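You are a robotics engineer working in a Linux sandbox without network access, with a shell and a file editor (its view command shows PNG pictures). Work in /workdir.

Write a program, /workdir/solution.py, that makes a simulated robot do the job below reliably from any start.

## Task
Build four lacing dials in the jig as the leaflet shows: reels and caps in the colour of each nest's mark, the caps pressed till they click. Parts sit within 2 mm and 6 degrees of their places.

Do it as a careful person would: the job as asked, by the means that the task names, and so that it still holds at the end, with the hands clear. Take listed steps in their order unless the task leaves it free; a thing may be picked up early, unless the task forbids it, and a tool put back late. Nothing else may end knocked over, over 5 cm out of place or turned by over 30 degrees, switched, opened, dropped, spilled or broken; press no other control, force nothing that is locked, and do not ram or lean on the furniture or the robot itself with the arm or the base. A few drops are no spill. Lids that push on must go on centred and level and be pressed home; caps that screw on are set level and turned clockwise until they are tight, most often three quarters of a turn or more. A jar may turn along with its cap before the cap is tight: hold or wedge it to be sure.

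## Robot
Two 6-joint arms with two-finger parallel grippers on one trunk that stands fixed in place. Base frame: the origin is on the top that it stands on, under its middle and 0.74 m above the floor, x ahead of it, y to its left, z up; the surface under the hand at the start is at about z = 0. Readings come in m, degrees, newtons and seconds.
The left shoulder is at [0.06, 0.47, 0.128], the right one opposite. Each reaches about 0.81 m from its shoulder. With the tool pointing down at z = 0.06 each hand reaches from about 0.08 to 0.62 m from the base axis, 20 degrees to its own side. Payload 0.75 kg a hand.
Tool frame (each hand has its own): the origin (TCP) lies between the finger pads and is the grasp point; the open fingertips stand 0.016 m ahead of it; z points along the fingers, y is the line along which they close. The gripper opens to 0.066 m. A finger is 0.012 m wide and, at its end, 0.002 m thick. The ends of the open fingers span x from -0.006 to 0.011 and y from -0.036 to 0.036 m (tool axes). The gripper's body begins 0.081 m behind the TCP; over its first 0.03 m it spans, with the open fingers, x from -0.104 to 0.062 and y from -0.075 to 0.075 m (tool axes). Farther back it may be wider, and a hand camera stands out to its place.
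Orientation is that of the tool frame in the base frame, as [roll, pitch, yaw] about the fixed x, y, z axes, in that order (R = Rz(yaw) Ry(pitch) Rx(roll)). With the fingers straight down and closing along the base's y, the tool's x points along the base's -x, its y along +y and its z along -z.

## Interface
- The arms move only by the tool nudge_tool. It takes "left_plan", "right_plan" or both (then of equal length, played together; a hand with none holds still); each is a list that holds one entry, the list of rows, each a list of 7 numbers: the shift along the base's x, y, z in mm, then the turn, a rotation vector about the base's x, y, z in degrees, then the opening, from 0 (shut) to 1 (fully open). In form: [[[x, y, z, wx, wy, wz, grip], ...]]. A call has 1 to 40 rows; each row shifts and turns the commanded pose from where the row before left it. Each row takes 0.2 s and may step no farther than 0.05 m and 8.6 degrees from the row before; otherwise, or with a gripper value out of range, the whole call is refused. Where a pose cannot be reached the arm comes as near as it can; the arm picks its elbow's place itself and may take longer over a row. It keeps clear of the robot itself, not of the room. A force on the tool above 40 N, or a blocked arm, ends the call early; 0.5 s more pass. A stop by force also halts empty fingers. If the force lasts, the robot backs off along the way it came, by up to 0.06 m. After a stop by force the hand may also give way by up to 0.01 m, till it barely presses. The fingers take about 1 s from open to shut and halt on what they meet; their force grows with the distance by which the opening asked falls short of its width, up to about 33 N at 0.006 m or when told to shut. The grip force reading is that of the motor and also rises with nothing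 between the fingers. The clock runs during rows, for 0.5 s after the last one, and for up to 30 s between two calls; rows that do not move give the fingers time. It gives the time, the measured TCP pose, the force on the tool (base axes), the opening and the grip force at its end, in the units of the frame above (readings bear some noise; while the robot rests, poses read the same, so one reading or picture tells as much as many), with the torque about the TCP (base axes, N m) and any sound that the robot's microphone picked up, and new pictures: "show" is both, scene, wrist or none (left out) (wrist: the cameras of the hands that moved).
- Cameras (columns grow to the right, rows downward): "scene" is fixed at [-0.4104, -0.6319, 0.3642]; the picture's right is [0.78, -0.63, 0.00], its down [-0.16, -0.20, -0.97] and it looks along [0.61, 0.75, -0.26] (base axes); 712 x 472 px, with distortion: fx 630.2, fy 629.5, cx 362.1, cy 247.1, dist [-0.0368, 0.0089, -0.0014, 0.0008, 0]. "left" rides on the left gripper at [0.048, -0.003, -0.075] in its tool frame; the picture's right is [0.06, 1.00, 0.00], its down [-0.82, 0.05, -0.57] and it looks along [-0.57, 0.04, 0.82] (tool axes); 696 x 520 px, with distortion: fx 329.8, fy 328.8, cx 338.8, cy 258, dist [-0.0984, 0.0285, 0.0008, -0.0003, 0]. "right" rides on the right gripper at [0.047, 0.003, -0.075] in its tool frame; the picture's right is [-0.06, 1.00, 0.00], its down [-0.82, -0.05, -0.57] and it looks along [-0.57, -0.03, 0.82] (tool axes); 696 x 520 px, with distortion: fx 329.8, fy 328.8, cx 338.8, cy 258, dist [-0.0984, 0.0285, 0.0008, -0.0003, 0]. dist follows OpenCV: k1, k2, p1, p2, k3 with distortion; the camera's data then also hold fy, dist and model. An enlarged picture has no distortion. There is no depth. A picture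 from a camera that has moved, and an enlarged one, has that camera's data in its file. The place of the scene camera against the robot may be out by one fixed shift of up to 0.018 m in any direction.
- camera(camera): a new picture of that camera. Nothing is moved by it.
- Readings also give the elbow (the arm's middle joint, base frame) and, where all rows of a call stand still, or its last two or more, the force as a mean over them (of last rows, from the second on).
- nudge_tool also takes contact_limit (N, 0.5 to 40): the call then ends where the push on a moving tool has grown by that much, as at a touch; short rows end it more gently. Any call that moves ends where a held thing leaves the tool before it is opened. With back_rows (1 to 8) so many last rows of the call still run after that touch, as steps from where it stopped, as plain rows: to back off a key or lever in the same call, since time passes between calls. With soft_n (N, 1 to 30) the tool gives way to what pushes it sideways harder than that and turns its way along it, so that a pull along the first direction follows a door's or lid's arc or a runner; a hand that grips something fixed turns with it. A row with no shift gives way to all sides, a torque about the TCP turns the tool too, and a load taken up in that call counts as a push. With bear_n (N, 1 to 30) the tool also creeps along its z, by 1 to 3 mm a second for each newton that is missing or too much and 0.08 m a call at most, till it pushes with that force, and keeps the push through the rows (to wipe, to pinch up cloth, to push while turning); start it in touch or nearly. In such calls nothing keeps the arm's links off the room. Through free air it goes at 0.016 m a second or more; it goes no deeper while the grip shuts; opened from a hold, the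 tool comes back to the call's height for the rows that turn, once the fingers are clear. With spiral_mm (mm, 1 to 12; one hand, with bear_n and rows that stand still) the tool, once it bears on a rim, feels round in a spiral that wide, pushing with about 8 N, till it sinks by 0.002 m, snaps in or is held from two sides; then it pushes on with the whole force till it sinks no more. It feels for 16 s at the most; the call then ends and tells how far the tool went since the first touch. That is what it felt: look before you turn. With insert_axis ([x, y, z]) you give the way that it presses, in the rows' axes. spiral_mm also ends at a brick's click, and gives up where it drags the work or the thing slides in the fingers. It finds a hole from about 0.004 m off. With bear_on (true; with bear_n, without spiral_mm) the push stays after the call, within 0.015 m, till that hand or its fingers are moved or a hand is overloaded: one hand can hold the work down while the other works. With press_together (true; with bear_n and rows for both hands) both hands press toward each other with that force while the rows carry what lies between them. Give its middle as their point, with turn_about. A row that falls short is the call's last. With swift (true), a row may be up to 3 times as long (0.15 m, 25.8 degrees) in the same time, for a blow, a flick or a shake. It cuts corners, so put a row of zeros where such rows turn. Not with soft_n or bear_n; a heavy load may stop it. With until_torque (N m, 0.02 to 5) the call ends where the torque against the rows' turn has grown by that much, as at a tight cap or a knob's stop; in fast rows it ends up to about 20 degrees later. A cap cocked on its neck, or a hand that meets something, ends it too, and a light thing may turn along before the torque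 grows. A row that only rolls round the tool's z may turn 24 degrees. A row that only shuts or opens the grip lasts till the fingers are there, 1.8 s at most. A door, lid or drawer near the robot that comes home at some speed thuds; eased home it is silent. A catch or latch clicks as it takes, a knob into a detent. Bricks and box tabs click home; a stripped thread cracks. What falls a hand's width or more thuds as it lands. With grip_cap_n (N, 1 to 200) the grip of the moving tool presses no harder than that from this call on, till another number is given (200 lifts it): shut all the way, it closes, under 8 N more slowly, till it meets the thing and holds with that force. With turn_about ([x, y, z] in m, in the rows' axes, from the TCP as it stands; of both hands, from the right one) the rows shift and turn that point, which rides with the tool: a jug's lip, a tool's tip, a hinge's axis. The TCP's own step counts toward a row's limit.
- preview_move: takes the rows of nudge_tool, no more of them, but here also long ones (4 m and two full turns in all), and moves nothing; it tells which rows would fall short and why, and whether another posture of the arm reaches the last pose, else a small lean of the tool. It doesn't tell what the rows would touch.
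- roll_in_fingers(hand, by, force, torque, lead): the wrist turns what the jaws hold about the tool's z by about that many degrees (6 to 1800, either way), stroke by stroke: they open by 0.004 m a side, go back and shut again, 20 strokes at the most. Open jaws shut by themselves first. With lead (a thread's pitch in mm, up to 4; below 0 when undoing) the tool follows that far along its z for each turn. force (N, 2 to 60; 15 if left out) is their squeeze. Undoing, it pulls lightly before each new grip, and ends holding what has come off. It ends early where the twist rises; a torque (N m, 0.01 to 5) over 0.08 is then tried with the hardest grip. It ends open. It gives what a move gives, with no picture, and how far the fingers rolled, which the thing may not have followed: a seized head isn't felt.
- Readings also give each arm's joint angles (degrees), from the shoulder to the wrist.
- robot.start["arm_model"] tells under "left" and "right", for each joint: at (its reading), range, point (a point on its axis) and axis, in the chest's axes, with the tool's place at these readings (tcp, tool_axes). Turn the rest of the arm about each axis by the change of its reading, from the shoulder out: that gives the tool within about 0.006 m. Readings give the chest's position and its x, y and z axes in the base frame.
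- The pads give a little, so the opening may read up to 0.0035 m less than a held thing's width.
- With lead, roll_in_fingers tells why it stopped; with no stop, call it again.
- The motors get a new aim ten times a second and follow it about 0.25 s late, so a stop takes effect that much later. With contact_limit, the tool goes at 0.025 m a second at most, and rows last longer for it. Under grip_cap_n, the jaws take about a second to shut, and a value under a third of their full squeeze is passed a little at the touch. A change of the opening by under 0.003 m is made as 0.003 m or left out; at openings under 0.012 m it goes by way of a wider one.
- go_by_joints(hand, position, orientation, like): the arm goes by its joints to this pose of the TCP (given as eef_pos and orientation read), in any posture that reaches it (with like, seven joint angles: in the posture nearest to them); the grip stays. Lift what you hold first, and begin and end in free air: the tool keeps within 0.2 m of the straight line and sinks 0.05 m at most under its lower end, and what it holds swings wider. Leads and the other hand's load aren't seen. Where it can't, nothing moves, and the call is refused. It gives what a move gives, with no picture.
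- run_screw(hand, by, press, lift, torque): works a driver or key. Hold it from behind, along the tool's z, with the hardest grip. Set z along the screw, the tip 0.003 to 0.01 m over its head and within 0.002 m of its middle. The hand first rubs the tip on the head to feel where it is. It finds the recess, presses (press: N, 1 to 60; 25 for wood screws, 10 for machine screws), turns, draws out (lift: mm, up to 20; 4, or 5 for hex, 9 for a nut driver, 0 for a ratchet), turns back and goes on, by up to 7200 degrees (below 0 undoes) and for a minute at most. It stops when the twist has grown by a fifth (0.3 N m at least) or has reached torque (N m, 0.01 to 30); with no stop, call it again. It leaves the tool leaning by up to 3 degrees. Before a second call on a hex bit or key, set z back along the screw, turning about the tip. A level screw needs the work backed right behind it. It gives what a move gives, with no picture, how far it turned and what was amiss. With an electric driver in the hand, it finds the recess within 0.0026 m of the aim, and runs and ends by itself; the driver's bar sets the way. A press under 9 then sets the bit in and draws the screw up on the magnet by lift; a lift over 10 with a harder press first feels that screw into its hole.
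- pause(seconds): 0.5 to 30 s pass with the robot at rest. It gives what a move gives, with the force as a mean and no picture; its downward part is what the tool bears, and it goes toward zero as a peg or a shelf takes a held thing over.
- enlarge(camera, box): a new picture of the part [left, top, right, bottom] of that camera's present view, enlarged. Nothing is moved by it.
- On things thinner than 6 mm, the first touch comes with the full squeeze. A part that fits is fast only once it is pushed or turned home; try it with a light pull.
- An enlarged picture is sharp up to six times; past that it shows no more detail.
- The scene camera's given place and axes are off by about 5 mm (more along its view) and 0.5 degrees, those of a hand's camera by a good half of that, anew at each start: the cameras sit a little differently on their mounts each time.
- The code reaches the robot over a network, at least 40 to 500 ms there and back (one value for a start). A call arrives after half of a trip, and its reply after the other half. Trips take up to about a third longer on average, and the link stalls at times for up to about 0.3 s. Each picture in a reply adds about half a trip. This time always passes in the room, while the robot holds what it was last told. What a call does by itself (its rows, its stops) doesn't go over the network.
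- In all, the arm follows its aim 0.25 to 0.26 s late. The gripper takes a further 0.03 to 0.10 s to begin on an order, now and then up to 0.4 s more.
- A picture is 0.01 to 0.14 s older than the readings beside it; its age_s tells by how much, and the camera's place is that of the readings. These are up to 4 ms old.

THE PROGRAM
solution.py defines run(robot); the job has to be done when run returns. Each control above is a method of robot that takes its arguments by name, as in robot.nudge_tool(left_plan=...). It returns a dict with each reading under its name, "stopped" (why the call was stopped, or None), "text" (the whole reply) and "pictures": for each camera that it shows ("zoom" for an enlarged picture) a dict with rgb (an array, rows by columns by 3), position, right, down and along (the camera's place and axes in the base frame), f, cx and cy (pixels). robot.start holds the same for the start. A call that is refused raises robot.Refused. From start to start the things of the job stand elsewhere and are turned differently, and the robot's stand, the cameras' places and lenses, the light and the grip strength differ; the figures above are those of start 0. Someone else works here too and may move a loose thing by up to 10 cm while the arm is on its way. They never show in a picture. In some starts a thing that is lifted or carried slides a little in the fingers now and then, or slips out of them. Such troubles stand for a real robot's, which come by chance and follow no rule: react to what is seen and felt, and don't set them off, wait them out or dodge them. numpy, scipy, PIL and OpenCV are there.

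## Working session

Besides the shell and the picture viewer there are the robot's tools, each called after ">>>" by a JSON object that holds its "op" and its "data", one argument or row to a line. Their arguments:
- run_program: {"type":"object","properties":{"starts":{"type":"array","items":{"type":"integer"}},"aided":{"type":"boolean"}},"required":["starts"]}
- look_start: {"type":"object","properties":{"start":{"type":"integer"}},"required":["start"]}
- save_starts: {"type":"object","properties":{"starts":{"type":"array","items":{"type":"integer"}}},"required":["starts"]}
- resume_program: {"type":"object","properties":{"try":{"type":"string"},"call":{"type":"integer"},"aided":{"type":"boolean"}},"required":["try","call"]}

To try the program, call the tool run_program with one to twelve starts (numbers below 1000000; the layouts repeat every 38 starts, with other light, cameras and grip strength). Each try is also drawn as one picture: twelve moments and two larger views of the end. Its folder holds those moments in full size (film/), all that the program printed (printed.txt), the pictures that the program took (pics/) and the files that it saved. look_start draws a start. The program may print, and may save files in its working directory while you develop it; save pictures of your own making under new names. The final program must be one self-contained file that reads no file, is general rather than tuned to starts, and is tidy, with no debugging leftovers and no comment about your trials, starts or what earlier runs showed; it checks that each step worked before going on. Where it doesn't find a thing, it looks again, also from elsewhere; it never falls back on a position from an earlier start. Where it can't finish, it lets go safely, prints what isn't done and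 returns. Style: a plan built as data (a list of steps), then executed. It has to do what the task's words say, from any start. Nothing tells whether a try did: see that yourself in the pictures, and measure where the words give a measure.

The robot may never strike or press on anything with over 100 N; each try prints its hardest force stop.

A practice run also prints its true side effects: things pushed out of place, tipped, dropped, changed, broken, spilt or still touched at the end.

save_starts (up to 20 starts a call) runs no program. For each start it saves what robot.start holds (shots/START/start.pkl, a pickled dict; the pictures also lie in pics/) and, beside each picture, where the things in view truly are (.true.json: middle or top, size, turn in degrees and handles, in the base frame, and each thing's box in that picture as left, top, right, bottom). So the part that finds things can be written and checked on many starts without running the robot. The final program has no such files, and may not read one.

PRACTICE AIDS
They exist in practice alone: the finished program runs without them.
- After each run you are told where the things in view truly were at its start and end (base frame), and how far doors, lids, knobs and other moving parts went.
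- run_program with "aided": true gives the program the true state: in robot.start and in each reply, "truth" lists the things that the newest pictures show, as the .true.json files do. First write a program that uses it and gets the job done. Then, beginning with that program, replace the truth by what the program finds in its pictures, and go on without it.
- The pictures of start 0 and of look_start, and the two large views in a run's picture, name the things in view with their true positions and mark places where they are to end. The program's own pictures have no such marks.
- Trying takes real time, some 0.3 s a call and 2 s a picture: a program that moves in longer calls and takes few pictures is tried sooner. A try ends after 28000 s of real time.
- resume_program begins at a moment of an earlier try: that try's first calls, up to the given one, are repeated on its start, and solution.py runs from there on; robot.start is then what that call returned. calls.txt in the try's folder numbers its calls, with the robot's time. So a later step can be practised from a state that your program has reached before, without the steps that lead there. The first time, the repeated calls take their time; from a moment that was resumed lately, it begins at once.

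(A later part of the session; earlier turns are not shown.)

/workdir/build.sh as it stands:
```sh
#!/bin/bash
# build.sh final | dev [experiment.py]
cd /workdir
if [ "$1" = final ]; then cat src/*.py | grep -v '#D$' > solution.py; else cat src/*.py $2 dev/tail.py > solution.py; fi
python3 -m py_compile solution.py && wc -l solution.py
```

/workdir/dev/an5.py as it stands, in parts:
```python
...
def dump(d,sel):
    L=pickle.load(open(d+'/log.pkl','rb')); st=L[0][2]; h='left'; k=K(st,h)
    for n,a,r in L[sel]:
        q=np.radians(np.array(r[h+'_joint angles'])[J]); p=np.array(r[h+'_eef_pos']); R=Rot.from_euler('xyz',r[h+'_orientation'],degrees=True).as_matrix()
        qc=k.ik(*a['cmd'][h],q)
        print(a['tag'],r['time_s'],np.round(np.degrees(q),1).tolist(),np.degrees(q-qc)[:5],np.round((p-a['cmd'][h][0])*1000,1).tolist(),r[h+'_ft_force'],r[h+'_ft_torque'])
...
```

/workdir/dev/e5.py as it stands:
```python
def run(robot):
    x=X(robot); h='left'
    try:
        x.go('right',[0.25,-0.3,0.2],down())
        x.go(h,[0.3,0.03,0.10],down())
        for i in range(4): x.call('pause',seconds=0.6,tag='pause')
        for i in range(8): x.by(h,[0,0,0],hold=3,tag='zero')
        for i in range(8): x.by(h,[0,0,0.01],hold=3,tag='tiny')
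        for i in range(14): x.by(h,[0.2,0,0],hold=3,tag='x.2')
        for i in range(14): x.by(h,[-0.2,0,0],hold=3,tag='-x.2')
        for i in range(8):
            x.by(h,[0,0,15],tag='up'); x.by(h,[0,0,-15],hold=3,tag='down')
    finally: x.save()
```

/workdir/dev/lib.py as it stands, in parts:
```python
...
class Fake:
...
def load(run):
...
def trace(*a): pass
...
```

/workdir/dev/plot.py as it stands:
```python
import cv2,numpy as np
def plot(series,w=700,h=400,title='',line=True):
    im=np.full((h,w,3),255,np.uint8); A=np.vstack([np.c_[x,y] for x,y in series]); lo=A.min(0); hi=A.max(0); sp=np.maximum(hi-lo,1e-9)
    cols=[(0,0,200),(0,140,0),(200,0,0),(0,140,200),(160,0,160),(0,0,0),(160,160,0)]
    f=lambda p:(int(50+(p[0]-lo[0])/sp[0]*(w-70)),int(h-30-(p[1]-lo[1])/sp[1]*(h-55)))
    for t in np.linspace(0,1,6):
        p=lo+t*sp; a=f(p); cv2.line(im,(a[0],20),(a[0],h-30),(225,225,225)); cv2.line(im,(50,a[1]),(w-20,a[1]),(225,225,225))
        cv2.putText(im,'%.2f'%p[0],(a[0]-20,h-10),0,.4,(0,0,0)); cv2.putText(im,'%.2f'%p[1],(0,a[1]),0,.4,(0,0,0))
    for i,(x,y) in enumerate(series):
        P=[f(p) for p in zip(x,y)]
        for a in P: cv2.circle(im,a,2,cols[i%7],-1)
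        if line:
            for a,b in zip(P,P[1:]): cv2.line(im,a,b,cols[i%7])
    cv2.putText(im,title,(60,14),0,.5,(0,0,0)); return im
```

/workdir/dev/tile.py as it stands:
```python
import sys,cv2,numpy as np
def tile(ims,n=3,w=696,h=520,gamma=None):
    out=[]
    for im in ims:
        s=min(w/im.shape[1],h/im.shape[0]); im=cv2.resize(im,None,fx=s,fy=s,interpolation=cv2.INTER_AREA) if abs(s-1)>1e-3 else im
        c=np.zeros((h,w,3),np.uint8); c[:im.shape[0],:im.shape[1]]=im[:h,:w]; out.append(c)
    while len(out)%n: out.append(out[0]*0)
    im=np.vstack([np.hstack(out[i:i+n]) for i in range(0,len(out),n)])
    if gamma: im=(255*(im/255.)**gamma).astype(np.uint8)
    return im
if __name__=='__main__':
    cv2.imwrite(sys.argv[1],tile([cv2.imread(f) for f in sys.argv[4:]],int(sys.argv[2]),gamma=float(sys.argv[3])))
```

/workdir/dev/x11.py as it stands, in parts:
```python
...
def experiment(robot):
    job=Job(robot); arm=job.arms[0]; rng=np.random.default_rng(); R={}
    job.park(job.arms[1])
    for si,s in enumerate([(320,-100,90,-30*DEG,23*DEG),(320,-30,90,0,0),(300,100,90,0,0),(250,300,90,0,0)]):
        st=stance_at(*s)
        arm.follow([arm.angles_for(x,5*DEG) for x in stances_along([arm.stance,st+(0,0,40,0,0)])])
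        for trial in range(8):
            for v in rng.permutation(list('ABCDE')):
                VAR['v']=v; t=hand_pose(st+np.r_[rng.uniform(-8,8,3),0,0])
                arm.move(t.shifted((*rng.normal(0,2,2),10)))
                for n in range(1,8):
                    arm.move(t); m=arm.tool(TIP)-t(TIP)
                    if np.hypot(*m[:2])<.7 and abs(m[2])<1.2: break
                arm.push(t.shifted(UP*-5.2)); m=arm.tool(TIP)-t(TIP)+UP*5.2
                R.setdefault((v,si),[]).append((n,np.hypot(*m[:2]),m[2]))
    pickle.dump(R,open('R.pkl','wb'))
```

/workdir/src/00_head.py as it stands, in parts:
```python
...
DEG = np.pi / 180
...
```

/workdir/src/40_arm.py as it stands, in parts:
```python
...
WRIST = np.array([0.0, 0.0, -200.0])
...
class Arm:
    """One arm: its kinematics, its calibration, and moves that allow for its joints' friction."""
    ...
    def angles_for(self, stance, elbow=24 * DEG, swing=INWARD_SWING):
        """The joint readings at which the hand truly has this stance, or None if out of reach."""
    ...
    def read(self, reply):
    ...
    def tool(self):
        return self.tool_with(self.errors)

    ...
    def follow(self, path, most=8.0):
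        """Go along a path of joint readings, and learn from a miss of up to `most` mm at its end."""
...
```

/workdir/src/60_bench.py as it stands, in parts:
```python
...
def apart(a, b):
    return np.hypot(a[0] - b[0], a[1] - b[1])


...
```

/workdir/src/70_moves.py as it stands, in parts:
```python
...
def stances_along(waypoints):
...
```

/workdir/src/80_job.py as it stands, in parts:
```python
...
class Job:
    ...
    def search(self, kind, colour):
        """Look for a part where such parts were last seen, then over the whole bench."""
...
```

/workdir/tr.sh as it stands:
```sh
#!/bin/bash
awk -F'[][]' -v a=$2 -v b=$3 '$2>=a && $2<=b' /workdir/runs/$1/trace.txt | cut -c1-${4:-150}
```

>>> {"op": "run_program", "data": {
  "starts": [6,3,12,5],
  "aided": true
}}

```text
start 6: the program crashed; ended at 345 s after 246 calls; force stops 0; side effects: none; picture: runs/035_start6/film.png
truly, at the start (base frame, m): dial housing middle [0.417, -0.105, 0.01], turned 4.0 degrees; blue lace reel middle [0.389, 0.035, 0.008], turned -82.0 degrees; ratchet ring middle [0.153, 0.078, 0.004], turned -12.0 degrees; dial housing middle [0.381, 0.521, 0.01], turned -5.0 degrees; blue lace reel middle [0.295, 0.244, 0.008], turned -32.0 degrees; ratchet ring middle [0.13, -0.14, 0.004], turned -63.0 degrees; dial housing middle [0.339, -0.184, 0.01], turned 94.0 degrees; red lace reel middle [0.118, 0.235, 0.008], turned 53.0 degrees; ratchet ring middle [0.448, -0.33, 0.004], turned 167.0 degrees; dial housing middle [0.181, 0.217, 0.01], turned -79.0 degrees; red lace reel middle [0.284, 0.486, 0.008], turned -144.0 degrees; ratchet ring middle [0.399, -0.206, 0.004], turned -148.0 degrees; blue dial cap middle [0.498, -0.472, 0.006], turned 102.0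 degrees; blue dial cap middle [0.36, -0.344, 0.006], turned -147.0 degrees; red dial cap middle [0.186, -0.038, 0.006], turned 125.0 degrees; red dial cap middle [0.383, -0.452, 0.006], turned -48.0 degrees
truly, at the end (base frame, m): dial housing middle [0.417, -0.105, 0.01], turned 4.0 degrees; blue lace reel middle [0.389, 0.035, 0.008], turned -82.0 degrees; ratchet ring middle [0.153, 0.078, 0.004], turned -12.0 degrees; dial housing middle [0.381, 0.521, 0.01], turned -5.0 degrees; blue lace reel middle [0.295, 0.244, 0.008], turned -32.0 degrees; ratchet ring middle [0.13, -0.14, 0.004], turned -63.0 degrees; dial housing middle [0.339, -0.184, 0.01], turned 94.0 degrees; red lace reel middle [0.118, 0.235, 0.008], turned 53.0 degrees; ratchet ring middle [0.448, -0.33, 0.004], turned 167.0 degrees; dial housing middle [0.181, 0.217, 0.01], turned -79.0 degrees; red lace reel middle [0.284, 0.486, 0.008], turned -144.0 degrees; ratchet ring middle [0.399, -0.206, 0.004], turned -148.0 degrees; blue dial cap middle [0.498, -0.472, 0.006], turned 102.0 degrees; blue dial cap middle [0.36, -0.344, 0.006], turned -147.0 degrees; red dial cap middle [0.186, -0.038, 0.006], turned 125.0 degrees; red dial cap middle [0.383, -0.452, 0.006], turned -48.0 degrees
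[246] calls 247 pics 3 cpu 1 t [344.9]
Traceback (most recent call last):
  File "solution.py", line 2254, in run
    try: _run(rec)
         ~~~~^^^^^
  File "solution.py", line 2214, in experiment
    arm.follow([arm.angles_for(x,5*DEG) for x in stances_along([arm.stance,st+(0,0,40,0,0)])])
    ~~~~~~~~~~^^^^^^^^^^^^^^^^^^^^^^^^^^^^^^^^^^^^^^^^^^^^^^^^^^^^^^^^^^^^^^^^^^^^^^^^^^^^^^^^
  File "solution.py", line 2199, in _follow
    v=VAR['v']; aims=self.led(path)
                     ~~~~~~~~^^^^^^
  File "solution.py", line 2189, in _led
    v=VAR['v']; signs=np.clip(np.diff([self.angles,*path],axis=0)/(0.1*DEG),-1,1); out=[]
                              ~~~~~~~^^^^^^^^^^^^^^^^^^^^^^^^^^^^
ValueError: setting an array element with a sequence. The requested array has an inhomogeneous shape after 1 dimensions. The detected shape was (7,) + inhomogeneous part.

start 3: the program crashed; ended at 299 s after 254 calls; force stops 0; side effects: none; picture: runs/035_start3/film.png
truly, at the start (base frame, m): dial housing middle [0.113, 0.242, 0.01], turned 61.0 degrees; blue lace reel middle [0.21, 0.032, 0.008], turned -59.0 degrees; ratchet ring middle [0.034, -0.318, 0.004], turned 53.0 degrees; dial housing middle [0.298, 0.15, 0.01], turned 77.0 degrees; blue lace reel middle [0.255, -0.058, 0.008], turned -57.0 degrees; ratchet ring middle [0.21, -0.204, 0.004], turned -119.0 degrees; dial housing middle [0.41, 0.328, 0.01], turned 10.0 degrees; red lace reel middle [0.49, 0.271, 0.008], turned -179.0 degrees; ratchet ring middle [0.386, -0.226, 0.004], turned 109.0 degrees; dial housing middle [0.386, -0.069, 0.01], turned 102.0 degrees; red lace reel middle [0.096, 0.165, 0.008], turned -73.0 degrees; ratchet ring middle [0.211, -0.466, 0.004],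 turned 108.0 degrees; blue dial cap middle [0.29, -0.29, 0.006], turned 43.0 degrees; blue dial cap middle [0.109, -0.191, 0.006], turned -25.0 degrees; red dial cap middle [0.271, -0.366, 0.006], turned 47.0 degrees; red dial cap middle [0.475, -0.455, 0.006], turned 9.0 degrees
truly, at the end (base frame, m): dial housing middle [0.113, 0.242, 0.01], turned 61.0 degrees; blue lace reel middle [0.21, 0.032, 0.008], turned -59.0 degrees; ratchet ring middle [0.034, -0.318, 0.004], turned 53.0 degrees; dial housing middle [0.298, 0.15, 0.01], turned 77.0 degrees; blue lace reel middle [0.255, -0.058, 0.008], turned -57.0 degrees; ratchet ring middle [0.21, -0.204, 0.004], turned -119.0 degrees; dial housing middle [0.41, 0.328, 0.01], turned 10.0 degrees; red lace reel middle [0.49, 0.271, 0.008], turned -179.0 degrees; ratchet ring middle [0.386, -0.226, 0.004], turned 109.0 degrees; dial housing middle [0.386, -0.069, 0.01], turned 102.0 degrees; red lace reel middle [0.096, 0.165, 0.008], turned -73.0 degrees; ratchet ring middle [0.211, -0.466, 0.004], turned 108.0 degrees; blue dial cap middle [0.29, -0.29, 0.006], turned 43.0 degrees; blue dial cap middle [0.109, -0.191, 0.006], turned -25.0 degrees; red dial cap middle [0.271, -0.366, 0.006], turned 47.0 degrees; red dial cap middle [0.475, -0.455, 0.006], turned 9.0 degrees
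[254] calls 255 pics 3 cpu 1 t [299.1]
Traceback (most recent call last):
  File "solution.py", line 2254, in run
    try: _run(rec)
         ~~~~^^^^^
  File "solution.py", line 2214, in experiment
    arm.follow([arm.angles_for(x,5*DEG) for x in stances_along([arm.stance,st+(0,0,40,0,0)])])
    ~~~~~~~~~~^^^^^^^^^^^^^^^^^^^^^^^^^^^^^^^^^^^^^^^^^^^^^^^^^^^^^^^^^^^^^^^^^^^^^^^^^^^^^^^^
  File "solution.py", line 2199, in _follow
    v=VAR['v']; aims=self.led(path)
                     ~~~~~~~~^^^^^^
  File "solution.py", line 2189, in _led
    v=VAR['v']; signs=np.clip(np.diff([self.angles,*path],axis=0)/(0.1*DEG),-1,1); out=[]
                              ~~~~~~~^^^^^^^^^^^^^^^^^^^^^^^^^^^^
ValueError: setting an array element with a sequence. The requested array has an inhomogeneous shape after 1 dimensions. The detected shape was (7,) + inhomogeneous part.

start 12: the program crashed; ended at 316 s after 256 calls; force stops 0; side effects: none; picture: runs/035_start12/film.png
truly, at the start (base frame, m): dial housing middle [0.352, 0.178, 0.01], turned 171.0 degrees; ratchet ring middle [0.232, -0.338, 0.004], turned -64.0 degrees; dial housing middle [0.337, 0.251, 0.01], turned -62.0 degrees; blue lace reel middle [0.267, 0.064, 0.008], turned -143.0 degrees; dial housing middle [0.327, 0.356, 0.01], turned -150.0 degrees; ratchet ring middle [0.241, -0.472, 0.004], turned 23.0 degrees; dial housing middle [0.511, 0.206, 0.01], turned 64.0 degrees; red lace reel middle [0.436, 0.321, 0.008], turned -28.0 degrees; ratchet ring middle [0.238, -0.581, 0.004], turned 79.0 degrees; blue dial cap middle [0.212, -0.196, 0.006], turned -74.0 degrees; blue dial cap middle [0.413, -0.541, 0.006], turned -90.0 degrees; red dial cap middle [0.361, -0.326, 0.006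], turned 31.0 degrees; red dial cap middle [0.161, -0.361, 0.006], turned 150.0 degrees; leaflet middle [0.569, -0.085, 0.133], turned -89.0 degrees
truly, at the end (base frame, m): dial housing middle [0.352, 0.178, 0.01], turned 171.0 degrees; ratchet ring middle [0.232, -0.338, 0.004], turned -64.0 degrees; dial housing middle [0.337, 0.251, 0.01], turned -62.0 degrees; blue lace reel middle [0.267, 0.064, 0.008], turned -143.0 degrees; ratchet ring middle [0.373, -0.47, 0.004], turned -24.0 degrees; dial housing middle [0.327, 0.356, 0.01], turned -150.0 degrees; red lace reel middle [0.151, 0.032, 0.008], turned 146.0 degrees; ratchet ring middle [0.241, -0.472, 0.004], turned 23.0 degrees; dial housing middle [0.511, 0.206, 0.01], turned 64.0 degrees; red lace reel middle [0.436, 0.321, 0.008], turned -28.0 degrees; ratchet ring middle [0.238, -0.581, 0.004], turned 79.0 degrees; blue dial cap middle [0.212, -0.196, 0.006], turned -74.0 degrees; blue dial cap middle [0.413, -0.541, 0.006], turned -90.0 degrees; red dial cap middle [0.361, -0.326, 0.006], turned 31.0 degrees; red dial cap middle [0.161, -0.361, 0.006], turned 150.0 degrees; leaflet middle [0.569, -0.085, 0.133], turned -89.0 degrees
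[256] calls 257 pics 3 cpu 1 t [316.0]
Traceback (most recent call last):
  File "solution.py", line 2254, in run
    try: _run(rec)
         ~~~~^^^^^
  File "solution.py", line 2214, in experiment
    arm.follow([arm.angles_for(x,5*DEG) for x in stances_along([arm.stance,st+(0,0,40,0,0)])])
    ~~~~~~~~~~^^^^^^^^^^^^^^^^^^^^^^^^^^^^^^^^^^^^^^^^^^^^^^^^^^^^^^^^^^^^^^^^^^^^^^^^^^^^^^^^
  File "solution.py", line 2199, in _follow
    v=VAR['v']; aims=self.led(path)
                     ~~~~~~~~^^^^^^
  File "solution.py", line 2189, in _led
    v=VAR['v']; signs=np.clip(np.diff([self.angles,*path],axis=0)/(0.1*DEG),-1,1); out=[]
                              ~~~~~~~^^^^^^^^^^^^^^^^^^^^^^^^^^^^
ValueError: setting an array element with a sequence. The requested array has an inhomogeneous shape after 1 dimensions. The detected shape was (8,) + inhomogeneous part.

start 5: the program crashed; ended at 335 s after 251 calls; force stops 0; side effects: none; picture: runs/035_start5/film.png
truly, at the start (base frame, m): dial housing middle [0.183, -0.083, 0.01], turned 140.0 degrees; blue lace reel middle [0.272, 0.115, 0.008], turned -13.0 degrees; ratchet ring middle [0.119, -0.217, 0.004], turned 172.0 degrees; dial housing middle [0.337, 0.322, 0.01], turned -167.0 degrees; blue lace reel middle [0.27, -0.034, 0.008], turned -97.0 degrees; ratchet ring middle [0.456, -0.591, 0.004], turned 65.0 degrees; dial housing middle [0.128, 0.211, 0.01], turned 52.0 degrees; red lace reel middle [0.248, 0.059, 0.008], turned 70.0 degrees; ratchet ring middle [0.187, -0.419, 0.004], turned 39.0 degrees; dial housing middle [0.146, 0.33, 0.01], turned 58.0 degrees; red lace reel middle [0.36, 0.198, 0.008], turned 54.0 degrees; ratchet ring middle [0.207, -0.162, 0.004], turned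 106.0 degrees; blue dial cap middle [0.29, -0.373, 0.006], turned -147.0 degrees; blue dial cap middle [0.406, -0.386, 0.006], turned -68.0 degrees; red dial cap middle [0.385, -0.14, 0.006], turned -140.0 degrees; red dial cap middle [0.395, -0.469, 0.006], turned -70.0 degrees
truly, at the end (base frame, m): dial housing middle [0.183, -0.083, 0.01], turned 140.0 degrees; blue lace reel middle [0.272, 0.115, 0.008], turned -13.0 degrees; ratchet ring middle [0.119, -0.217, 0.004], turned 172.0 degrees; dial housing middle [0.337, 0.322, 0.01], turned -167.0 degrees; blue lace reel middle [0.27, -0.034, 0.008], turned -97.0 degrees; ratchet ring middle [0.456, -0.591, 0.004], turned 65.0 degrees; dial housing middle [0.128, 0.211, 0.01], turned 52.0 degrees; red lace reel middle [0.248, 0.059, 0.008], turned 70.0 degrees; ratchet ring middle [0.187, -0.419, 0.004], turned 39.0 degrees; dial housing middle [0.146, 0.33, 0.01], turned 58.0 degrees; red lace reel middle [0.36, 0.198, 0.008], turned 54.0 degrees; ratchet ring middle [0.207, -0.162, 0.004], turned 106.0 degrees; blue dial cap middle [0.29, -0.373, 0.006], turned -147.0 degrees; blue dial cap middle [0.406, -0.386, 0.006], turned -68.0 degrees; red dial cap middle [0.385, -0.14, 0.006], turned -140.0 degrees; red dial cap middle [0.395, -0.469, 0.006], turned -70.0 degrees
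[251] calls 252 pics 3 cpu 1 t [334.9]
Traceback (most recent call last):
  File "solution.py", line 2254, in run
    try: _run(rec)
         ~~~~^^^^^
  File "solution.py", line 2214, in experiment
    arm.follow([arm.angles_for(x,5*DEG) for x in stances_along([arm.stance,st+(0,0,40,0,0)])])
    ~~~~~~~~~~^^^^^^^^^^^^^^^^^^^^^^^^^^^^^^^^^^^^^^^^^^^^^^^^^^^^^^^^^^^^^^^^^^^^^^^^^^^^^^^^
  File "solution.py", line 2199, in _follow
    v=VAR['v']; aims=self.led(path)
                     ~~~~~~~~^^^^^^
  File "solution.py", line 2189, in _led
    v=VAR['v']; signs=np.clip(np.diff([self.angles,*path],axis=0)/(0.1*DEG),-1,1); out=[]
                              ~~~~~~~^^^^^^^^^^^^^^^^^^^^^^^^^^^^
ValueError: setting an array element with a sequence. The requested array has an inhomogeneous shape after 1 dimensions. The detected shape was (8,) + inhomogeneous part.
```

```bash
cd /workdir && python3 - <<'E'
s=open('dev/x11.py').read()
s=s.replace("(320,-30,90,0,0)","(320,0,90,-30*DEG,12*DEG)").replace("arm.follow([arm.angles_for(x,5*DEG) for x in stances_along([arm.stance,st+(0,0,40,0,0)])])","arm.follow([a for a in (arm.angles_for(x,5*DEG) for x in stances_along([arm.stance,st+(0,0,15,0,0)])) if a is not None])")
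s=s.replace("range(8):\n            for v","range(14):\n            for v").replace("    pickle.dump(R","        pickle.dump(R")
open('dev/x11.py','w').write(s)
E
./build.sh dev dev/x11.py
```

```text
2259 solution.py
```

>>> {"op": "run_program", "data": {
  "starts": [6,3],
  "aided": true
}}

```text
start 6: the program ran to its end; ended at 1825 s after 1296 calls; force stops 0; side effects: none; picture: runs/036_start6/film.png
truly, at the start (base frame, m): dial housing middle [0.417, -0.105, 0.01], turned 4.0 degrees; blue lace reel middle [0.389, 0.035, 0.008], turned -82.0 degrees; ratchet ring middle [0.153, 0.078, 0.004], turned -12.0 degrees; dial housing middle [0.381, 0.521, 0.01], turned -5.0 degrees; blue lace reel middle [0.295, 0.244, 0.008], turned -32.0 degrees; ratchet ring middle [0.13, -0.14, 0.004], turned -63.0 degrees; dial housing middle [0.339, -0.184, 0.01], turned 94.0 degrees; red lace reel middle [0.118, 0.235, 0.008], turned 53.0 degrees; ratchet ring middle [0.448, -0.33, 0.004], turned 167.0 degrees; dial housing middle [0.181, 0.217, 0.01], turned -79.0 degrees; red lace reel middle [0.284, 0.486, 0.008], turned -144.0 degrees; ratchet ring middle [0.399, -0.206, 0.004], turned -148.0 degrees; blue dial cap middle [0.498, -0.472, 0.006], turned 102.0 degrees; blue dial cap middle [0.36, -0.344, 0.006], turned -147.0 degrees; red dial cap middle [0.186, -0.038, 0.006], turned 125.0 degrees; red dial cap middle [0.383, -0.452, 0.006], turned -48.0 degrees
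truly, at the end (base frame, m): dial housing middle [0.417, -0.105, 0.01], turned 4.0 degrees; blue lace reel middle [0.389, 0.035, 0.008], turned -82.0 degrees; ratchet ring middle [0.153, 0.078, 0.004], turned -12.0 degrees; dial housing middle [0.381, 0.521, 0.01], turned -5.0 degrees; blue lace reel middle [0.295, 0.244, 0.008], turned -32.0 degrees; ratchet ring middle [0.13, -0.14, 0.004], turned -63.0 degrees; dial housing middle [0.339, -0.184, 0.01], turned 94.0 degrees; red lace reel middle [0.118, 0.235, 0.008], turned 53.0 degrees; ratchet ring middle [0.448, -0.33, 0.004], turned 167.0 degrees; dial housing middle [0.181, 0.217, 0.01], turned -79.0 degrees; red lace reel middle [0.284, 0.486, 0.008], turned -144.0 degrees; ratchet ring middle [0.399, -0.206, 0.004], turned -148.0 degrees; blue dial cap middle [0.498, -0.472, 0.006], turned 102.0 degrees; blue dial cap middle [0.36, -0.344, 0.006], turned -147.0 degrees; red dial cap middle [0.186, -0.038, 0.006], turned 125.0 degrees; red dial cap middle [0.383, -0.452, 0.006], turned -48.0 degrees
[1296] calls 1297 pics 3 cpu 7 t [1825.0]

start 3: the program ran to its end; ended at 1700 s after 1437 calls; force stops 0; side effects: none; picture: runs/036_start3/film.png
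truly, at the start (base frame, m): dial housing middle [0.113, 0.242, 0.01], turned 61.0 degrees; blue lace reel middle [0.21, 0.032, 0.008], turned -59.0 degrees; ratchet ring middle [0.034, -0.318, 0.004], turned 53.0 degrees; dial housing middle [0.298, 0.15, 0.01], turned 77.0 degrees; blue lace reel middle [0.255, -0.058, 0.008], turned -57.0 degrees; ratchet ring middle [0.21, -0.204, 0.004], turned -119.0 degrees; dial housing middle [0.41, 0.328, 0.01], turned 10.0 degrees; red lace reel middle [0.49, 0.271, 0.008], turned -179.0 degrees; ratchet ring middle [0.386, -0.226, 0.004], turned 109.0 degrees; dial housing middle [0.386, -0.069, 0.01], turned 102.0 degrees; red lace reel middle [0.096, 0.165, 0.008], turned -73.0 degrees; ratchet ring middle [0.211, -0.466, 0.004], turned 108.0 degrees; blue dial cap middle [0.29, -0.29, 0.006], turned 43.0 degrees; blue dial cap middle [0.109, -0.191, 0.006], turned -25.0 degrees; red dial cap middle [0.271, -0.366, 0.006], turned 47.0 degrees; red dial cap middle [0.475, -0.455, 0.006], turned 9.0 degrees
truly, at the end (base frame, m): dial housing middle [0.113, 0.242, 0.01], turned 61.0 degrees; blue lace reel middle [0.21, 0.032, 0.008], turned -59.0 degrees; ratchet ring middle [0.034, -0.318, 0.004], turned 53.0 degrees; dial housing middle [0.298, 0.15, 0.01], turned 77.0 degrees; blue lace reel middle [0.255, -0.058, 0.008], turned -57.0 degrees; ratchet ring middle [0.21, -0.204, 0.004], turned -119.0 degrees; dial housing middle [0.41, 0.328, 0.01], turned 10.0 degrees; ratchet ring middle [0.386, -0.226, 0.004], turned 109.0 degrees; dial housing middle [0.386, -0.069, 0.01], turned 102.0 degrees; red lace reel middle [0.096, 0.165, 0.008], turned -73.0 degrees; ratchet ring middle [0.211, -0.466, 0.004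], turned 108.0 degrees; blue dial cap middle [0.29, -0.29, 0.006], turned 43.0 degrees; blue dial cap middle [0.109, -0.191, 0.006], turned -25.0 degrees; red dial cap middle [0.271, -0.366, 0.006], turned 47.0 degrees; red dial cap middle [0.475, -0.455, 0.006], turned 9.0 degrees; leaflet middle [0.58, -0.132, 0.133], turned -93.0 degrees
[1437] calls 1438 pics 3 cpu 8 t [1699.9]
```

```bash
cd /workdir && cat > dev/r11.py <<'E'
import pickle,glob,sys,numpy as np
R={}
for f in glob.glob(f'runs/{sys.argv[1]}_*/R.pkl'):
    for k,v in pickle.load(open(f,'rb')).items(): R.setdefault(k,[]).extend(v)
for v in sorted({k[0] for k in R}):
    print(v,' | '.join(f'n {np.mean(a[:,0]):.1f} >5 {np.mean(a[:,0]>5):.2f} xy {np.mean(a[:,1]):.2f} z {a[:,2].mean():.1f}±{a[:,2].std():.1f}' for a in [np.array(R[v,s]) for s in range(4) if (v,s) in R]))
E
python3 dev/r11.py 036
```

```text
A n 5.4 >5 0.64 xy 0.83 z -1.1±2.6 | n 3.4 >5 0.18 xy 0.74 z 0.7±1.4 | n 2.7 >5 0.07 xy 0.52 z 0.2±0.9 | n 3.6 >5 0.25 xy 0.69 z -1.0±0.7
B n 3.6 >5 0.29 xy 0.75 z -1.2±2.3 | n 2.3 >5 0.04 xy 0.74 z 0.1±1.1 | n 2.1 >5 0.00 xy 0.70 z 0.5±0.9 | n 1.9 >5 0.04 xy 0.67 z 0.2±0.5
C n 3.8 >5 0.29 xy 0.77 z -0.1±2.5 | n 2.2 >5 0.00 xy 0.62 z 0.7±1.2 | n 2.0 >5 0.00 xy 0.60 z 0.2±0.7 | n 1.5 >5 0.00 xy 0.53 z 0.2±0.6
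D n 3.8 >5 0.36 xy 0.78 z -0.7±1.8 | n 2.6 >5 0.07 xy 0.72 z -0.2±1.0 | n 2.6 >5 0.04 xy 0.56 z 0.4±0.7 | n 1.9 >5 0.07 xy 0.57 z 0.2±0.7
E n 3.9 >5 0.25 xy 0.91 z 0.2±3.7 | n 3.1 >5 0.04 xy 0.80 z 0.6±1.8 | n 2.6 >5 0.07 xy 0.55 z 0.9±1.0 | n 2.2 >5 0.04 xy 0.59 z 0.4±0.6
```

```bash
cd /workdir/dev && cat > tv.py <<'E'
from lib import *
import re
rows=[]
for run in sorted(os.listdir('../runs')):
    if run[:3] not in sys.argv[1:]: continue
    L,N=load(run); arms={n:Arm(Fake(L[0][2]),n) for n in('left','right')}
    cur=None
    for l in open(f'../runs/{run}/trace.txt'):
        i=int(l[1:l.index(']')])
        if '==' in l: name='left' if ' left ' in l else 'right'; cur=None
        m=re.search(r'  try (\w+)',l)
        if '] held' in l or '* held' in l:
            a=arms[name]; a.read(L[i-1][2]); d=apart(a.tool(WRIST),a.pivots[0])
            if cur is None: cur=[l.split('held')[1].split()[0],d,0,0]; rows.append(cur)
            cur[2]+=1
        if 'settle' in l and cur: cur[3]+=1
for k in('housing','reel','ratchet','cap'):
    r=np.array([x[1:] for x in rows if x[0]==k])
    print(k,' | '.join(f'{lo}: n{m.sum()} looks {r[m,1].mean():.1f} max {r[m,1].max():.0f} settles {r[m,2].mean():.1f}' for lo,hi in((0,450),(450,500),(500,525),(525,545),(545,700)) for m in [(r[:,0]>=lo)&(r[:,0]<hi)] if m.sum()))
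E
python3 tv.py 030 033 034
```

```text
Traceback (most recent call last):
  File "/workdir/dev/tv.py", line 13, in <module>
    a=arms[name]; a.read(L[i-1][2]); d=apart(a.tool(WRIST),a.pivots[0])
                  ~~~~~~^^^^^^^^^^^
  File "src", line 605, in read
KeyError: 'left_orientation'
```

```bash
cd /workdir/dev && sed -i "s/a.read(L\[i-1\]\[2\])/a.read(next(L[j][2] for j in range(i,0,-1) if L[j][0]=='nudge_tool'))/" tv.py && python3 tv.py 030 033 034
```

```text
housing 0: n26 looks 1.0 max 2 settles 2.2 | 450: n19 looks 1.1 max 2 settles 3.6 | 500: n12 looks 1.1 max 2 settles 2.5 | 525: n8 looks 1.2 max 3 settles 3.5 | 545: n6 looks 1.0 max 1 settles 4.3
reel 0: n24 looks 1.0 max 1 settles 2.0 | 450: n14 looks 1.3 max 3 settles 4.2 | 500: n12 looks 1.2 max 3 settles 5.2 | 525: n7 looks 1.4 max 3 settles 4.9 | 545: n11 looks 1.5 max 6 settles 5.4
ratchet 0: n22 looks 2.6 max 5 settles 3.0 | 450: n17 looks 2.2 max 4 settles 2.9 | 500: n10 looks 2.7 max 5 settles 6.3 | 525: n8 looks 2.1 max 3 settles 3.9 | 545: n5 looks 2.0 max 2 settles 4.2
cap 0: n19 looks 1.1 max 2 settles 4.2 | 450: n15 looks 2.2 max 6 settles 7.3 | 500: n8 looks 1.4 max 3 settles 3.0 | 525: n9 looks 1.0 max 1 settles 4.3 | 545: n11 looks 1.9 max 6 settles 8.2
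```

```bash
cd /workdir && cat runs/03[0234]_*/trace.txt | grep '\* seated' | python3 -c "
import sys,re,numpy as np
R={}
for l in sys.stdin:
    m=re.search(r'seated (\w+) \w \d+ \[(.*?)\] \[(.*?)\] ([\d.]+) (\d+) (.*)',l)
    k=m[1]; z=[int(x) for x in re.findall(r'\(\[-?\d+, -?\d+, (\d+)\]',m[6])]
    ok={'hous':23,'reel':24,'ratc':28,'cap':31}[k] in z
    R.setdefault((k,ok),[]).append(float(m[4]))
for k,v in sorted(R.items()): print(k,len(v),np.sort(v)[:8] if k[1] else np.sort(v)[::-1][:12])
"; for r in runs/03[034]_*; do grep -H "would not go" $r/trace.txt; done; for r in runs/03[034]_*; do grep -H "seated cap . [4-9]\|seated ratc . [4-9]" $r/trace.txt | cut -c1-60; done
```

```text
('cap', False) 6 [0.97 0.96 0.91 0.91 0.9  0.9 ]
('cap', True) 72 [0.82 0.84 0.85 0.85 0.85 0.85 0.85 0.86]
('hous', False) 3 [0.48 0.4  0.39]
('hous', True) 71 [0.61 0.63 0.65 0.66 0.69 0.72 0.72 0.73]
('ratc', False) 1 [0.86]
('ratc', True) 66 [0.68 0.76 0.78 0.8  0.81 0.81 0.81 0.84]
('reel', False) 6 [0.83 0.53 0.46 0.24 0.24 0.13]
('reel', True) 64 [0.81 0.83 0.85 0.85 0.86 0.86 0.87 0.87]
runs/034_start6/trace.txt:[431] * the reel would not go in
runs/034_start8/trace.txt:[793] * the cap would not go in
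runs/034_start8/trace.txt:[911] * the cap would not go in
runs/034_start8/trace.txt:[1192] * the cap would not go in
runs/033_start11/trace.txt:[192] * seated ratc l 4 [ 0.45 -0
runs/033_start14/trace.txt:[529] * seated cap r 4 [ 0.06  1.
runs/033_start3/trace.txt:[569] * seated ratc r 4 [ 0.52  0.
runs/033_start30/trace.txt:[498] * seated cap r 4 [ 0.19  0.
runs/034_start13/trace.txt:[708] * seated ratc r 4 [-0.26 -0
```

```bash
cd /workdir && f(){ ./tr.sh $1 $2 $3 120 | sed 's/  */ /g;s/\[ /[/g' | grep -v "jig\|held"; echo; }; f 033_start14 480 529; f 033_start3 528 569
```

```text
[480] settle [-0.17 0.03 0.05] [0.05 0.00 -0.11]
[481] grip 34.2 30.0 [-0.52 0.52 -0.33]
[486] settle [0.83 0.88 1.28] [0.22 -0.32 -0.02]
[487] settle [-0.78 -0.71 -1.46] [-0.39 0.17 -0.10]
[488] settle [-0.48 -0.41 -2.74] [-0.19 -0.01 0.03]
[489] settle [0.50 0.59 0.25] [0.08 0.29 -0.04]
[490] settle [-0.32 0.25 -1.03] [-0.08 -0.12 0.01]
[491] try cap [-0.32 0.25 1.37] [-0.03 0.26 -1.84]
[492] try cap [-0.32 0.25 1.37] [0.38 0.47 -1.45]
[496] settle [-0.74 -0.99 -2.53] [-0.02 0.19 -0.25]
[497] settle [0.99 0.07 1.46] [-0.04 -0.22 0.09]
[498] settle [-1.48 -1.62 -2.69] [-0.13 0.10 0.06]
[499] settle [-0.31 1.20 1.89] [0.16 -0.02 0.07]
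[500] settle [0.21 -0.10 -1.31] [0.17 0.00 -0.07]
[501] try cap [0.21 -0.10 1.09] [0.30 -0.30 0.49]
[502] try cap [0.21 -0.10 1.09] [0.01 -0.36 -1.19]
[506] settle [-1.41 0.55 0.99] [0.12 -0.27 0.15]
[507] settle [0.95 -0.20 2.29] [0.07 0.13 0.00]
[508] settle [-0.28 -0.60 -0.40] [-0.01 0.13 -0.05]
[509] try cap [-0.28 -0.60 2.00] [-0.14 -0.55 -1.39]
[510] try cap [-0.28 -0.60 2.00] [0.42 0.51 -1.64]
[514] settle [-0.68 -0.55 1.45] [0.25 0.20 -0.14]
[515] settle [0.96 0.38 2.09] [0.05 -0.31 0.15]
[516] settle [0.40 0.19 0.76] [-0.14 -0.12 -0.04]
[517] try cap [0.40 0.19 3.16] [0.24 0.53 -2.85]
[518] in cap [-0.05 -0.36 0.25] [0.0, 1.7, 6.1]
[519] press 8 [0.01 0.16 -0.19] [-0.9, -1.3, 7.3] 
[520] press 15 [-0.08 -0.17 -0.88] [2.6, 4.2, 15.2] 
[521] * ! nudge_tool None ['heard: snap']
[521] press 21 [0.06 -0.18 -1.64] [-0.6, 1.9, 17.3] snap
[529] * seated cap r 4 [0.06 1.04 -0.42] [-0.10 -0.67 0.00] 0.86 87 [([227, -16, 31], 3.0, 0, [0.025, 0.036])]
[529] == 2 red cap right [152 -200 3] [30 0] direct [230 -86 28] [0 0] 4.9

[528] settle [-1.28 1.20 -0.42] [-0.18 0.10 -0.20]
[529] settle [-0.48 0.90 -0.42] [-0.14 0.01 0.22]
[530] settle [-0.50 0.12 0.07] [-0.14 0.02 -0.08]
[531] grip 27.799999999999997 32.6 [0.09 -0.00 -0.23]
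[536] settle [0.10 -0.52 -0.26] [-0.08 -0.13 -0.16]
[537] try ratchet ring [0.10 -0.52 2.14] [0.72 0.40 -0.58]
[538] try ratchet ring [0.10 -0.52 2.14] [1.09 0.73 -1.98]
[542] settle [-1.71 -0.14 -2.20] [-0.33 0.28 0.33]
[543] settle [0.30 0.23 -0.40] [0.13 -0.08 -0.11]
[544] try ratchet ring [0.30 0.23 2.00] [0.85 0.71 0.60]
[545] try ratchet ring [0.30 0.23 2.00] [1.05 1.04 0.50]
[549] settle [-0.54 1.15 0.25] [-0.08 0.24 0.09]
[550] settle [0.53 0.04 0.25] [0.19 0.00 0.04]
[551] try ratchet ring [0.53 0.04 2.65] [0.89 0.58 0.36]
[552] try ratchet ring [0.53 0.04 2.65] [1.09 0.65 0.45]
[556] settle [-2.77 -0.37 -1.26] [0.09 0.12 0.04]
[557] settle [1.36 1.02 1.15] [0.03 -0.28 0.03]
[558] settle [-0.36 -0.71 -1.57] [-0.01 0.13 0.01]
[559] settle [1.29 0.57 1.44] [-0.03 0.03 -0.10]
[560] settle [-0.26 -0.82 -0.66] [-0.02 0.13 0.11]
[561] try ratchet ring [-0.26 -0.82 1.74] [1.22 -1.33 -4.18]
[562] in ratchet ring [0.36 -0.08 -0.50] [-1.7, -1.5, 8.0]
[564] check [0.13 0.17 -1.02] 1.0769687231363452
[569] * seated ratc r 4 [0.52 0.58 0.70] [0.50 1.04 -0.00] 0.68 82 [([328, -198, 28], 60.0, 0, [0.024, 0.032])]
[569] == 1 blue cap right [113 -191 3] [29 -12] direct [329 -67 28] [0 -12] 11.3
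```

```bash
cd /workdir && rm -rf src_bak4 && cp -r src src_bak4 && cat > /tmp/e.py <<'E'
from ed import *
A='src/40_arm.py'; J='src/80_job.py'
import inspect as _i
print(open('ed.py').read())
E
PYTHONPATH=. python3 /tmp/e.py; cat build.sh
```

```text
def sub(f,a,b,n=1):
    f='/workdir/src/'+f; s=open(f).read(); assert s.count(a)>=1,(f,a); open(f,'w').write(s.replace(a,b) if n==0 else s.replace(a,b,n))
def between(f,a,b,new):
    f='/workdir/src/'+f; s=open(f).read(); i=s.index(a); j=s.index(b,i) if b else len(s); open(f,'w').write(s[:i]+new+s[j:])

#!/bin/bash
# build.sh final | dev [experiment.py]
cd /workdir
if [ "$1" = final ]; then cat src/*.py | grep -v '#D$' > solution.py; else cat src/*.py $2 dev/tail.py > solution.py; fi
python3 -m py_compile solution.py && wc -l solution.py
```

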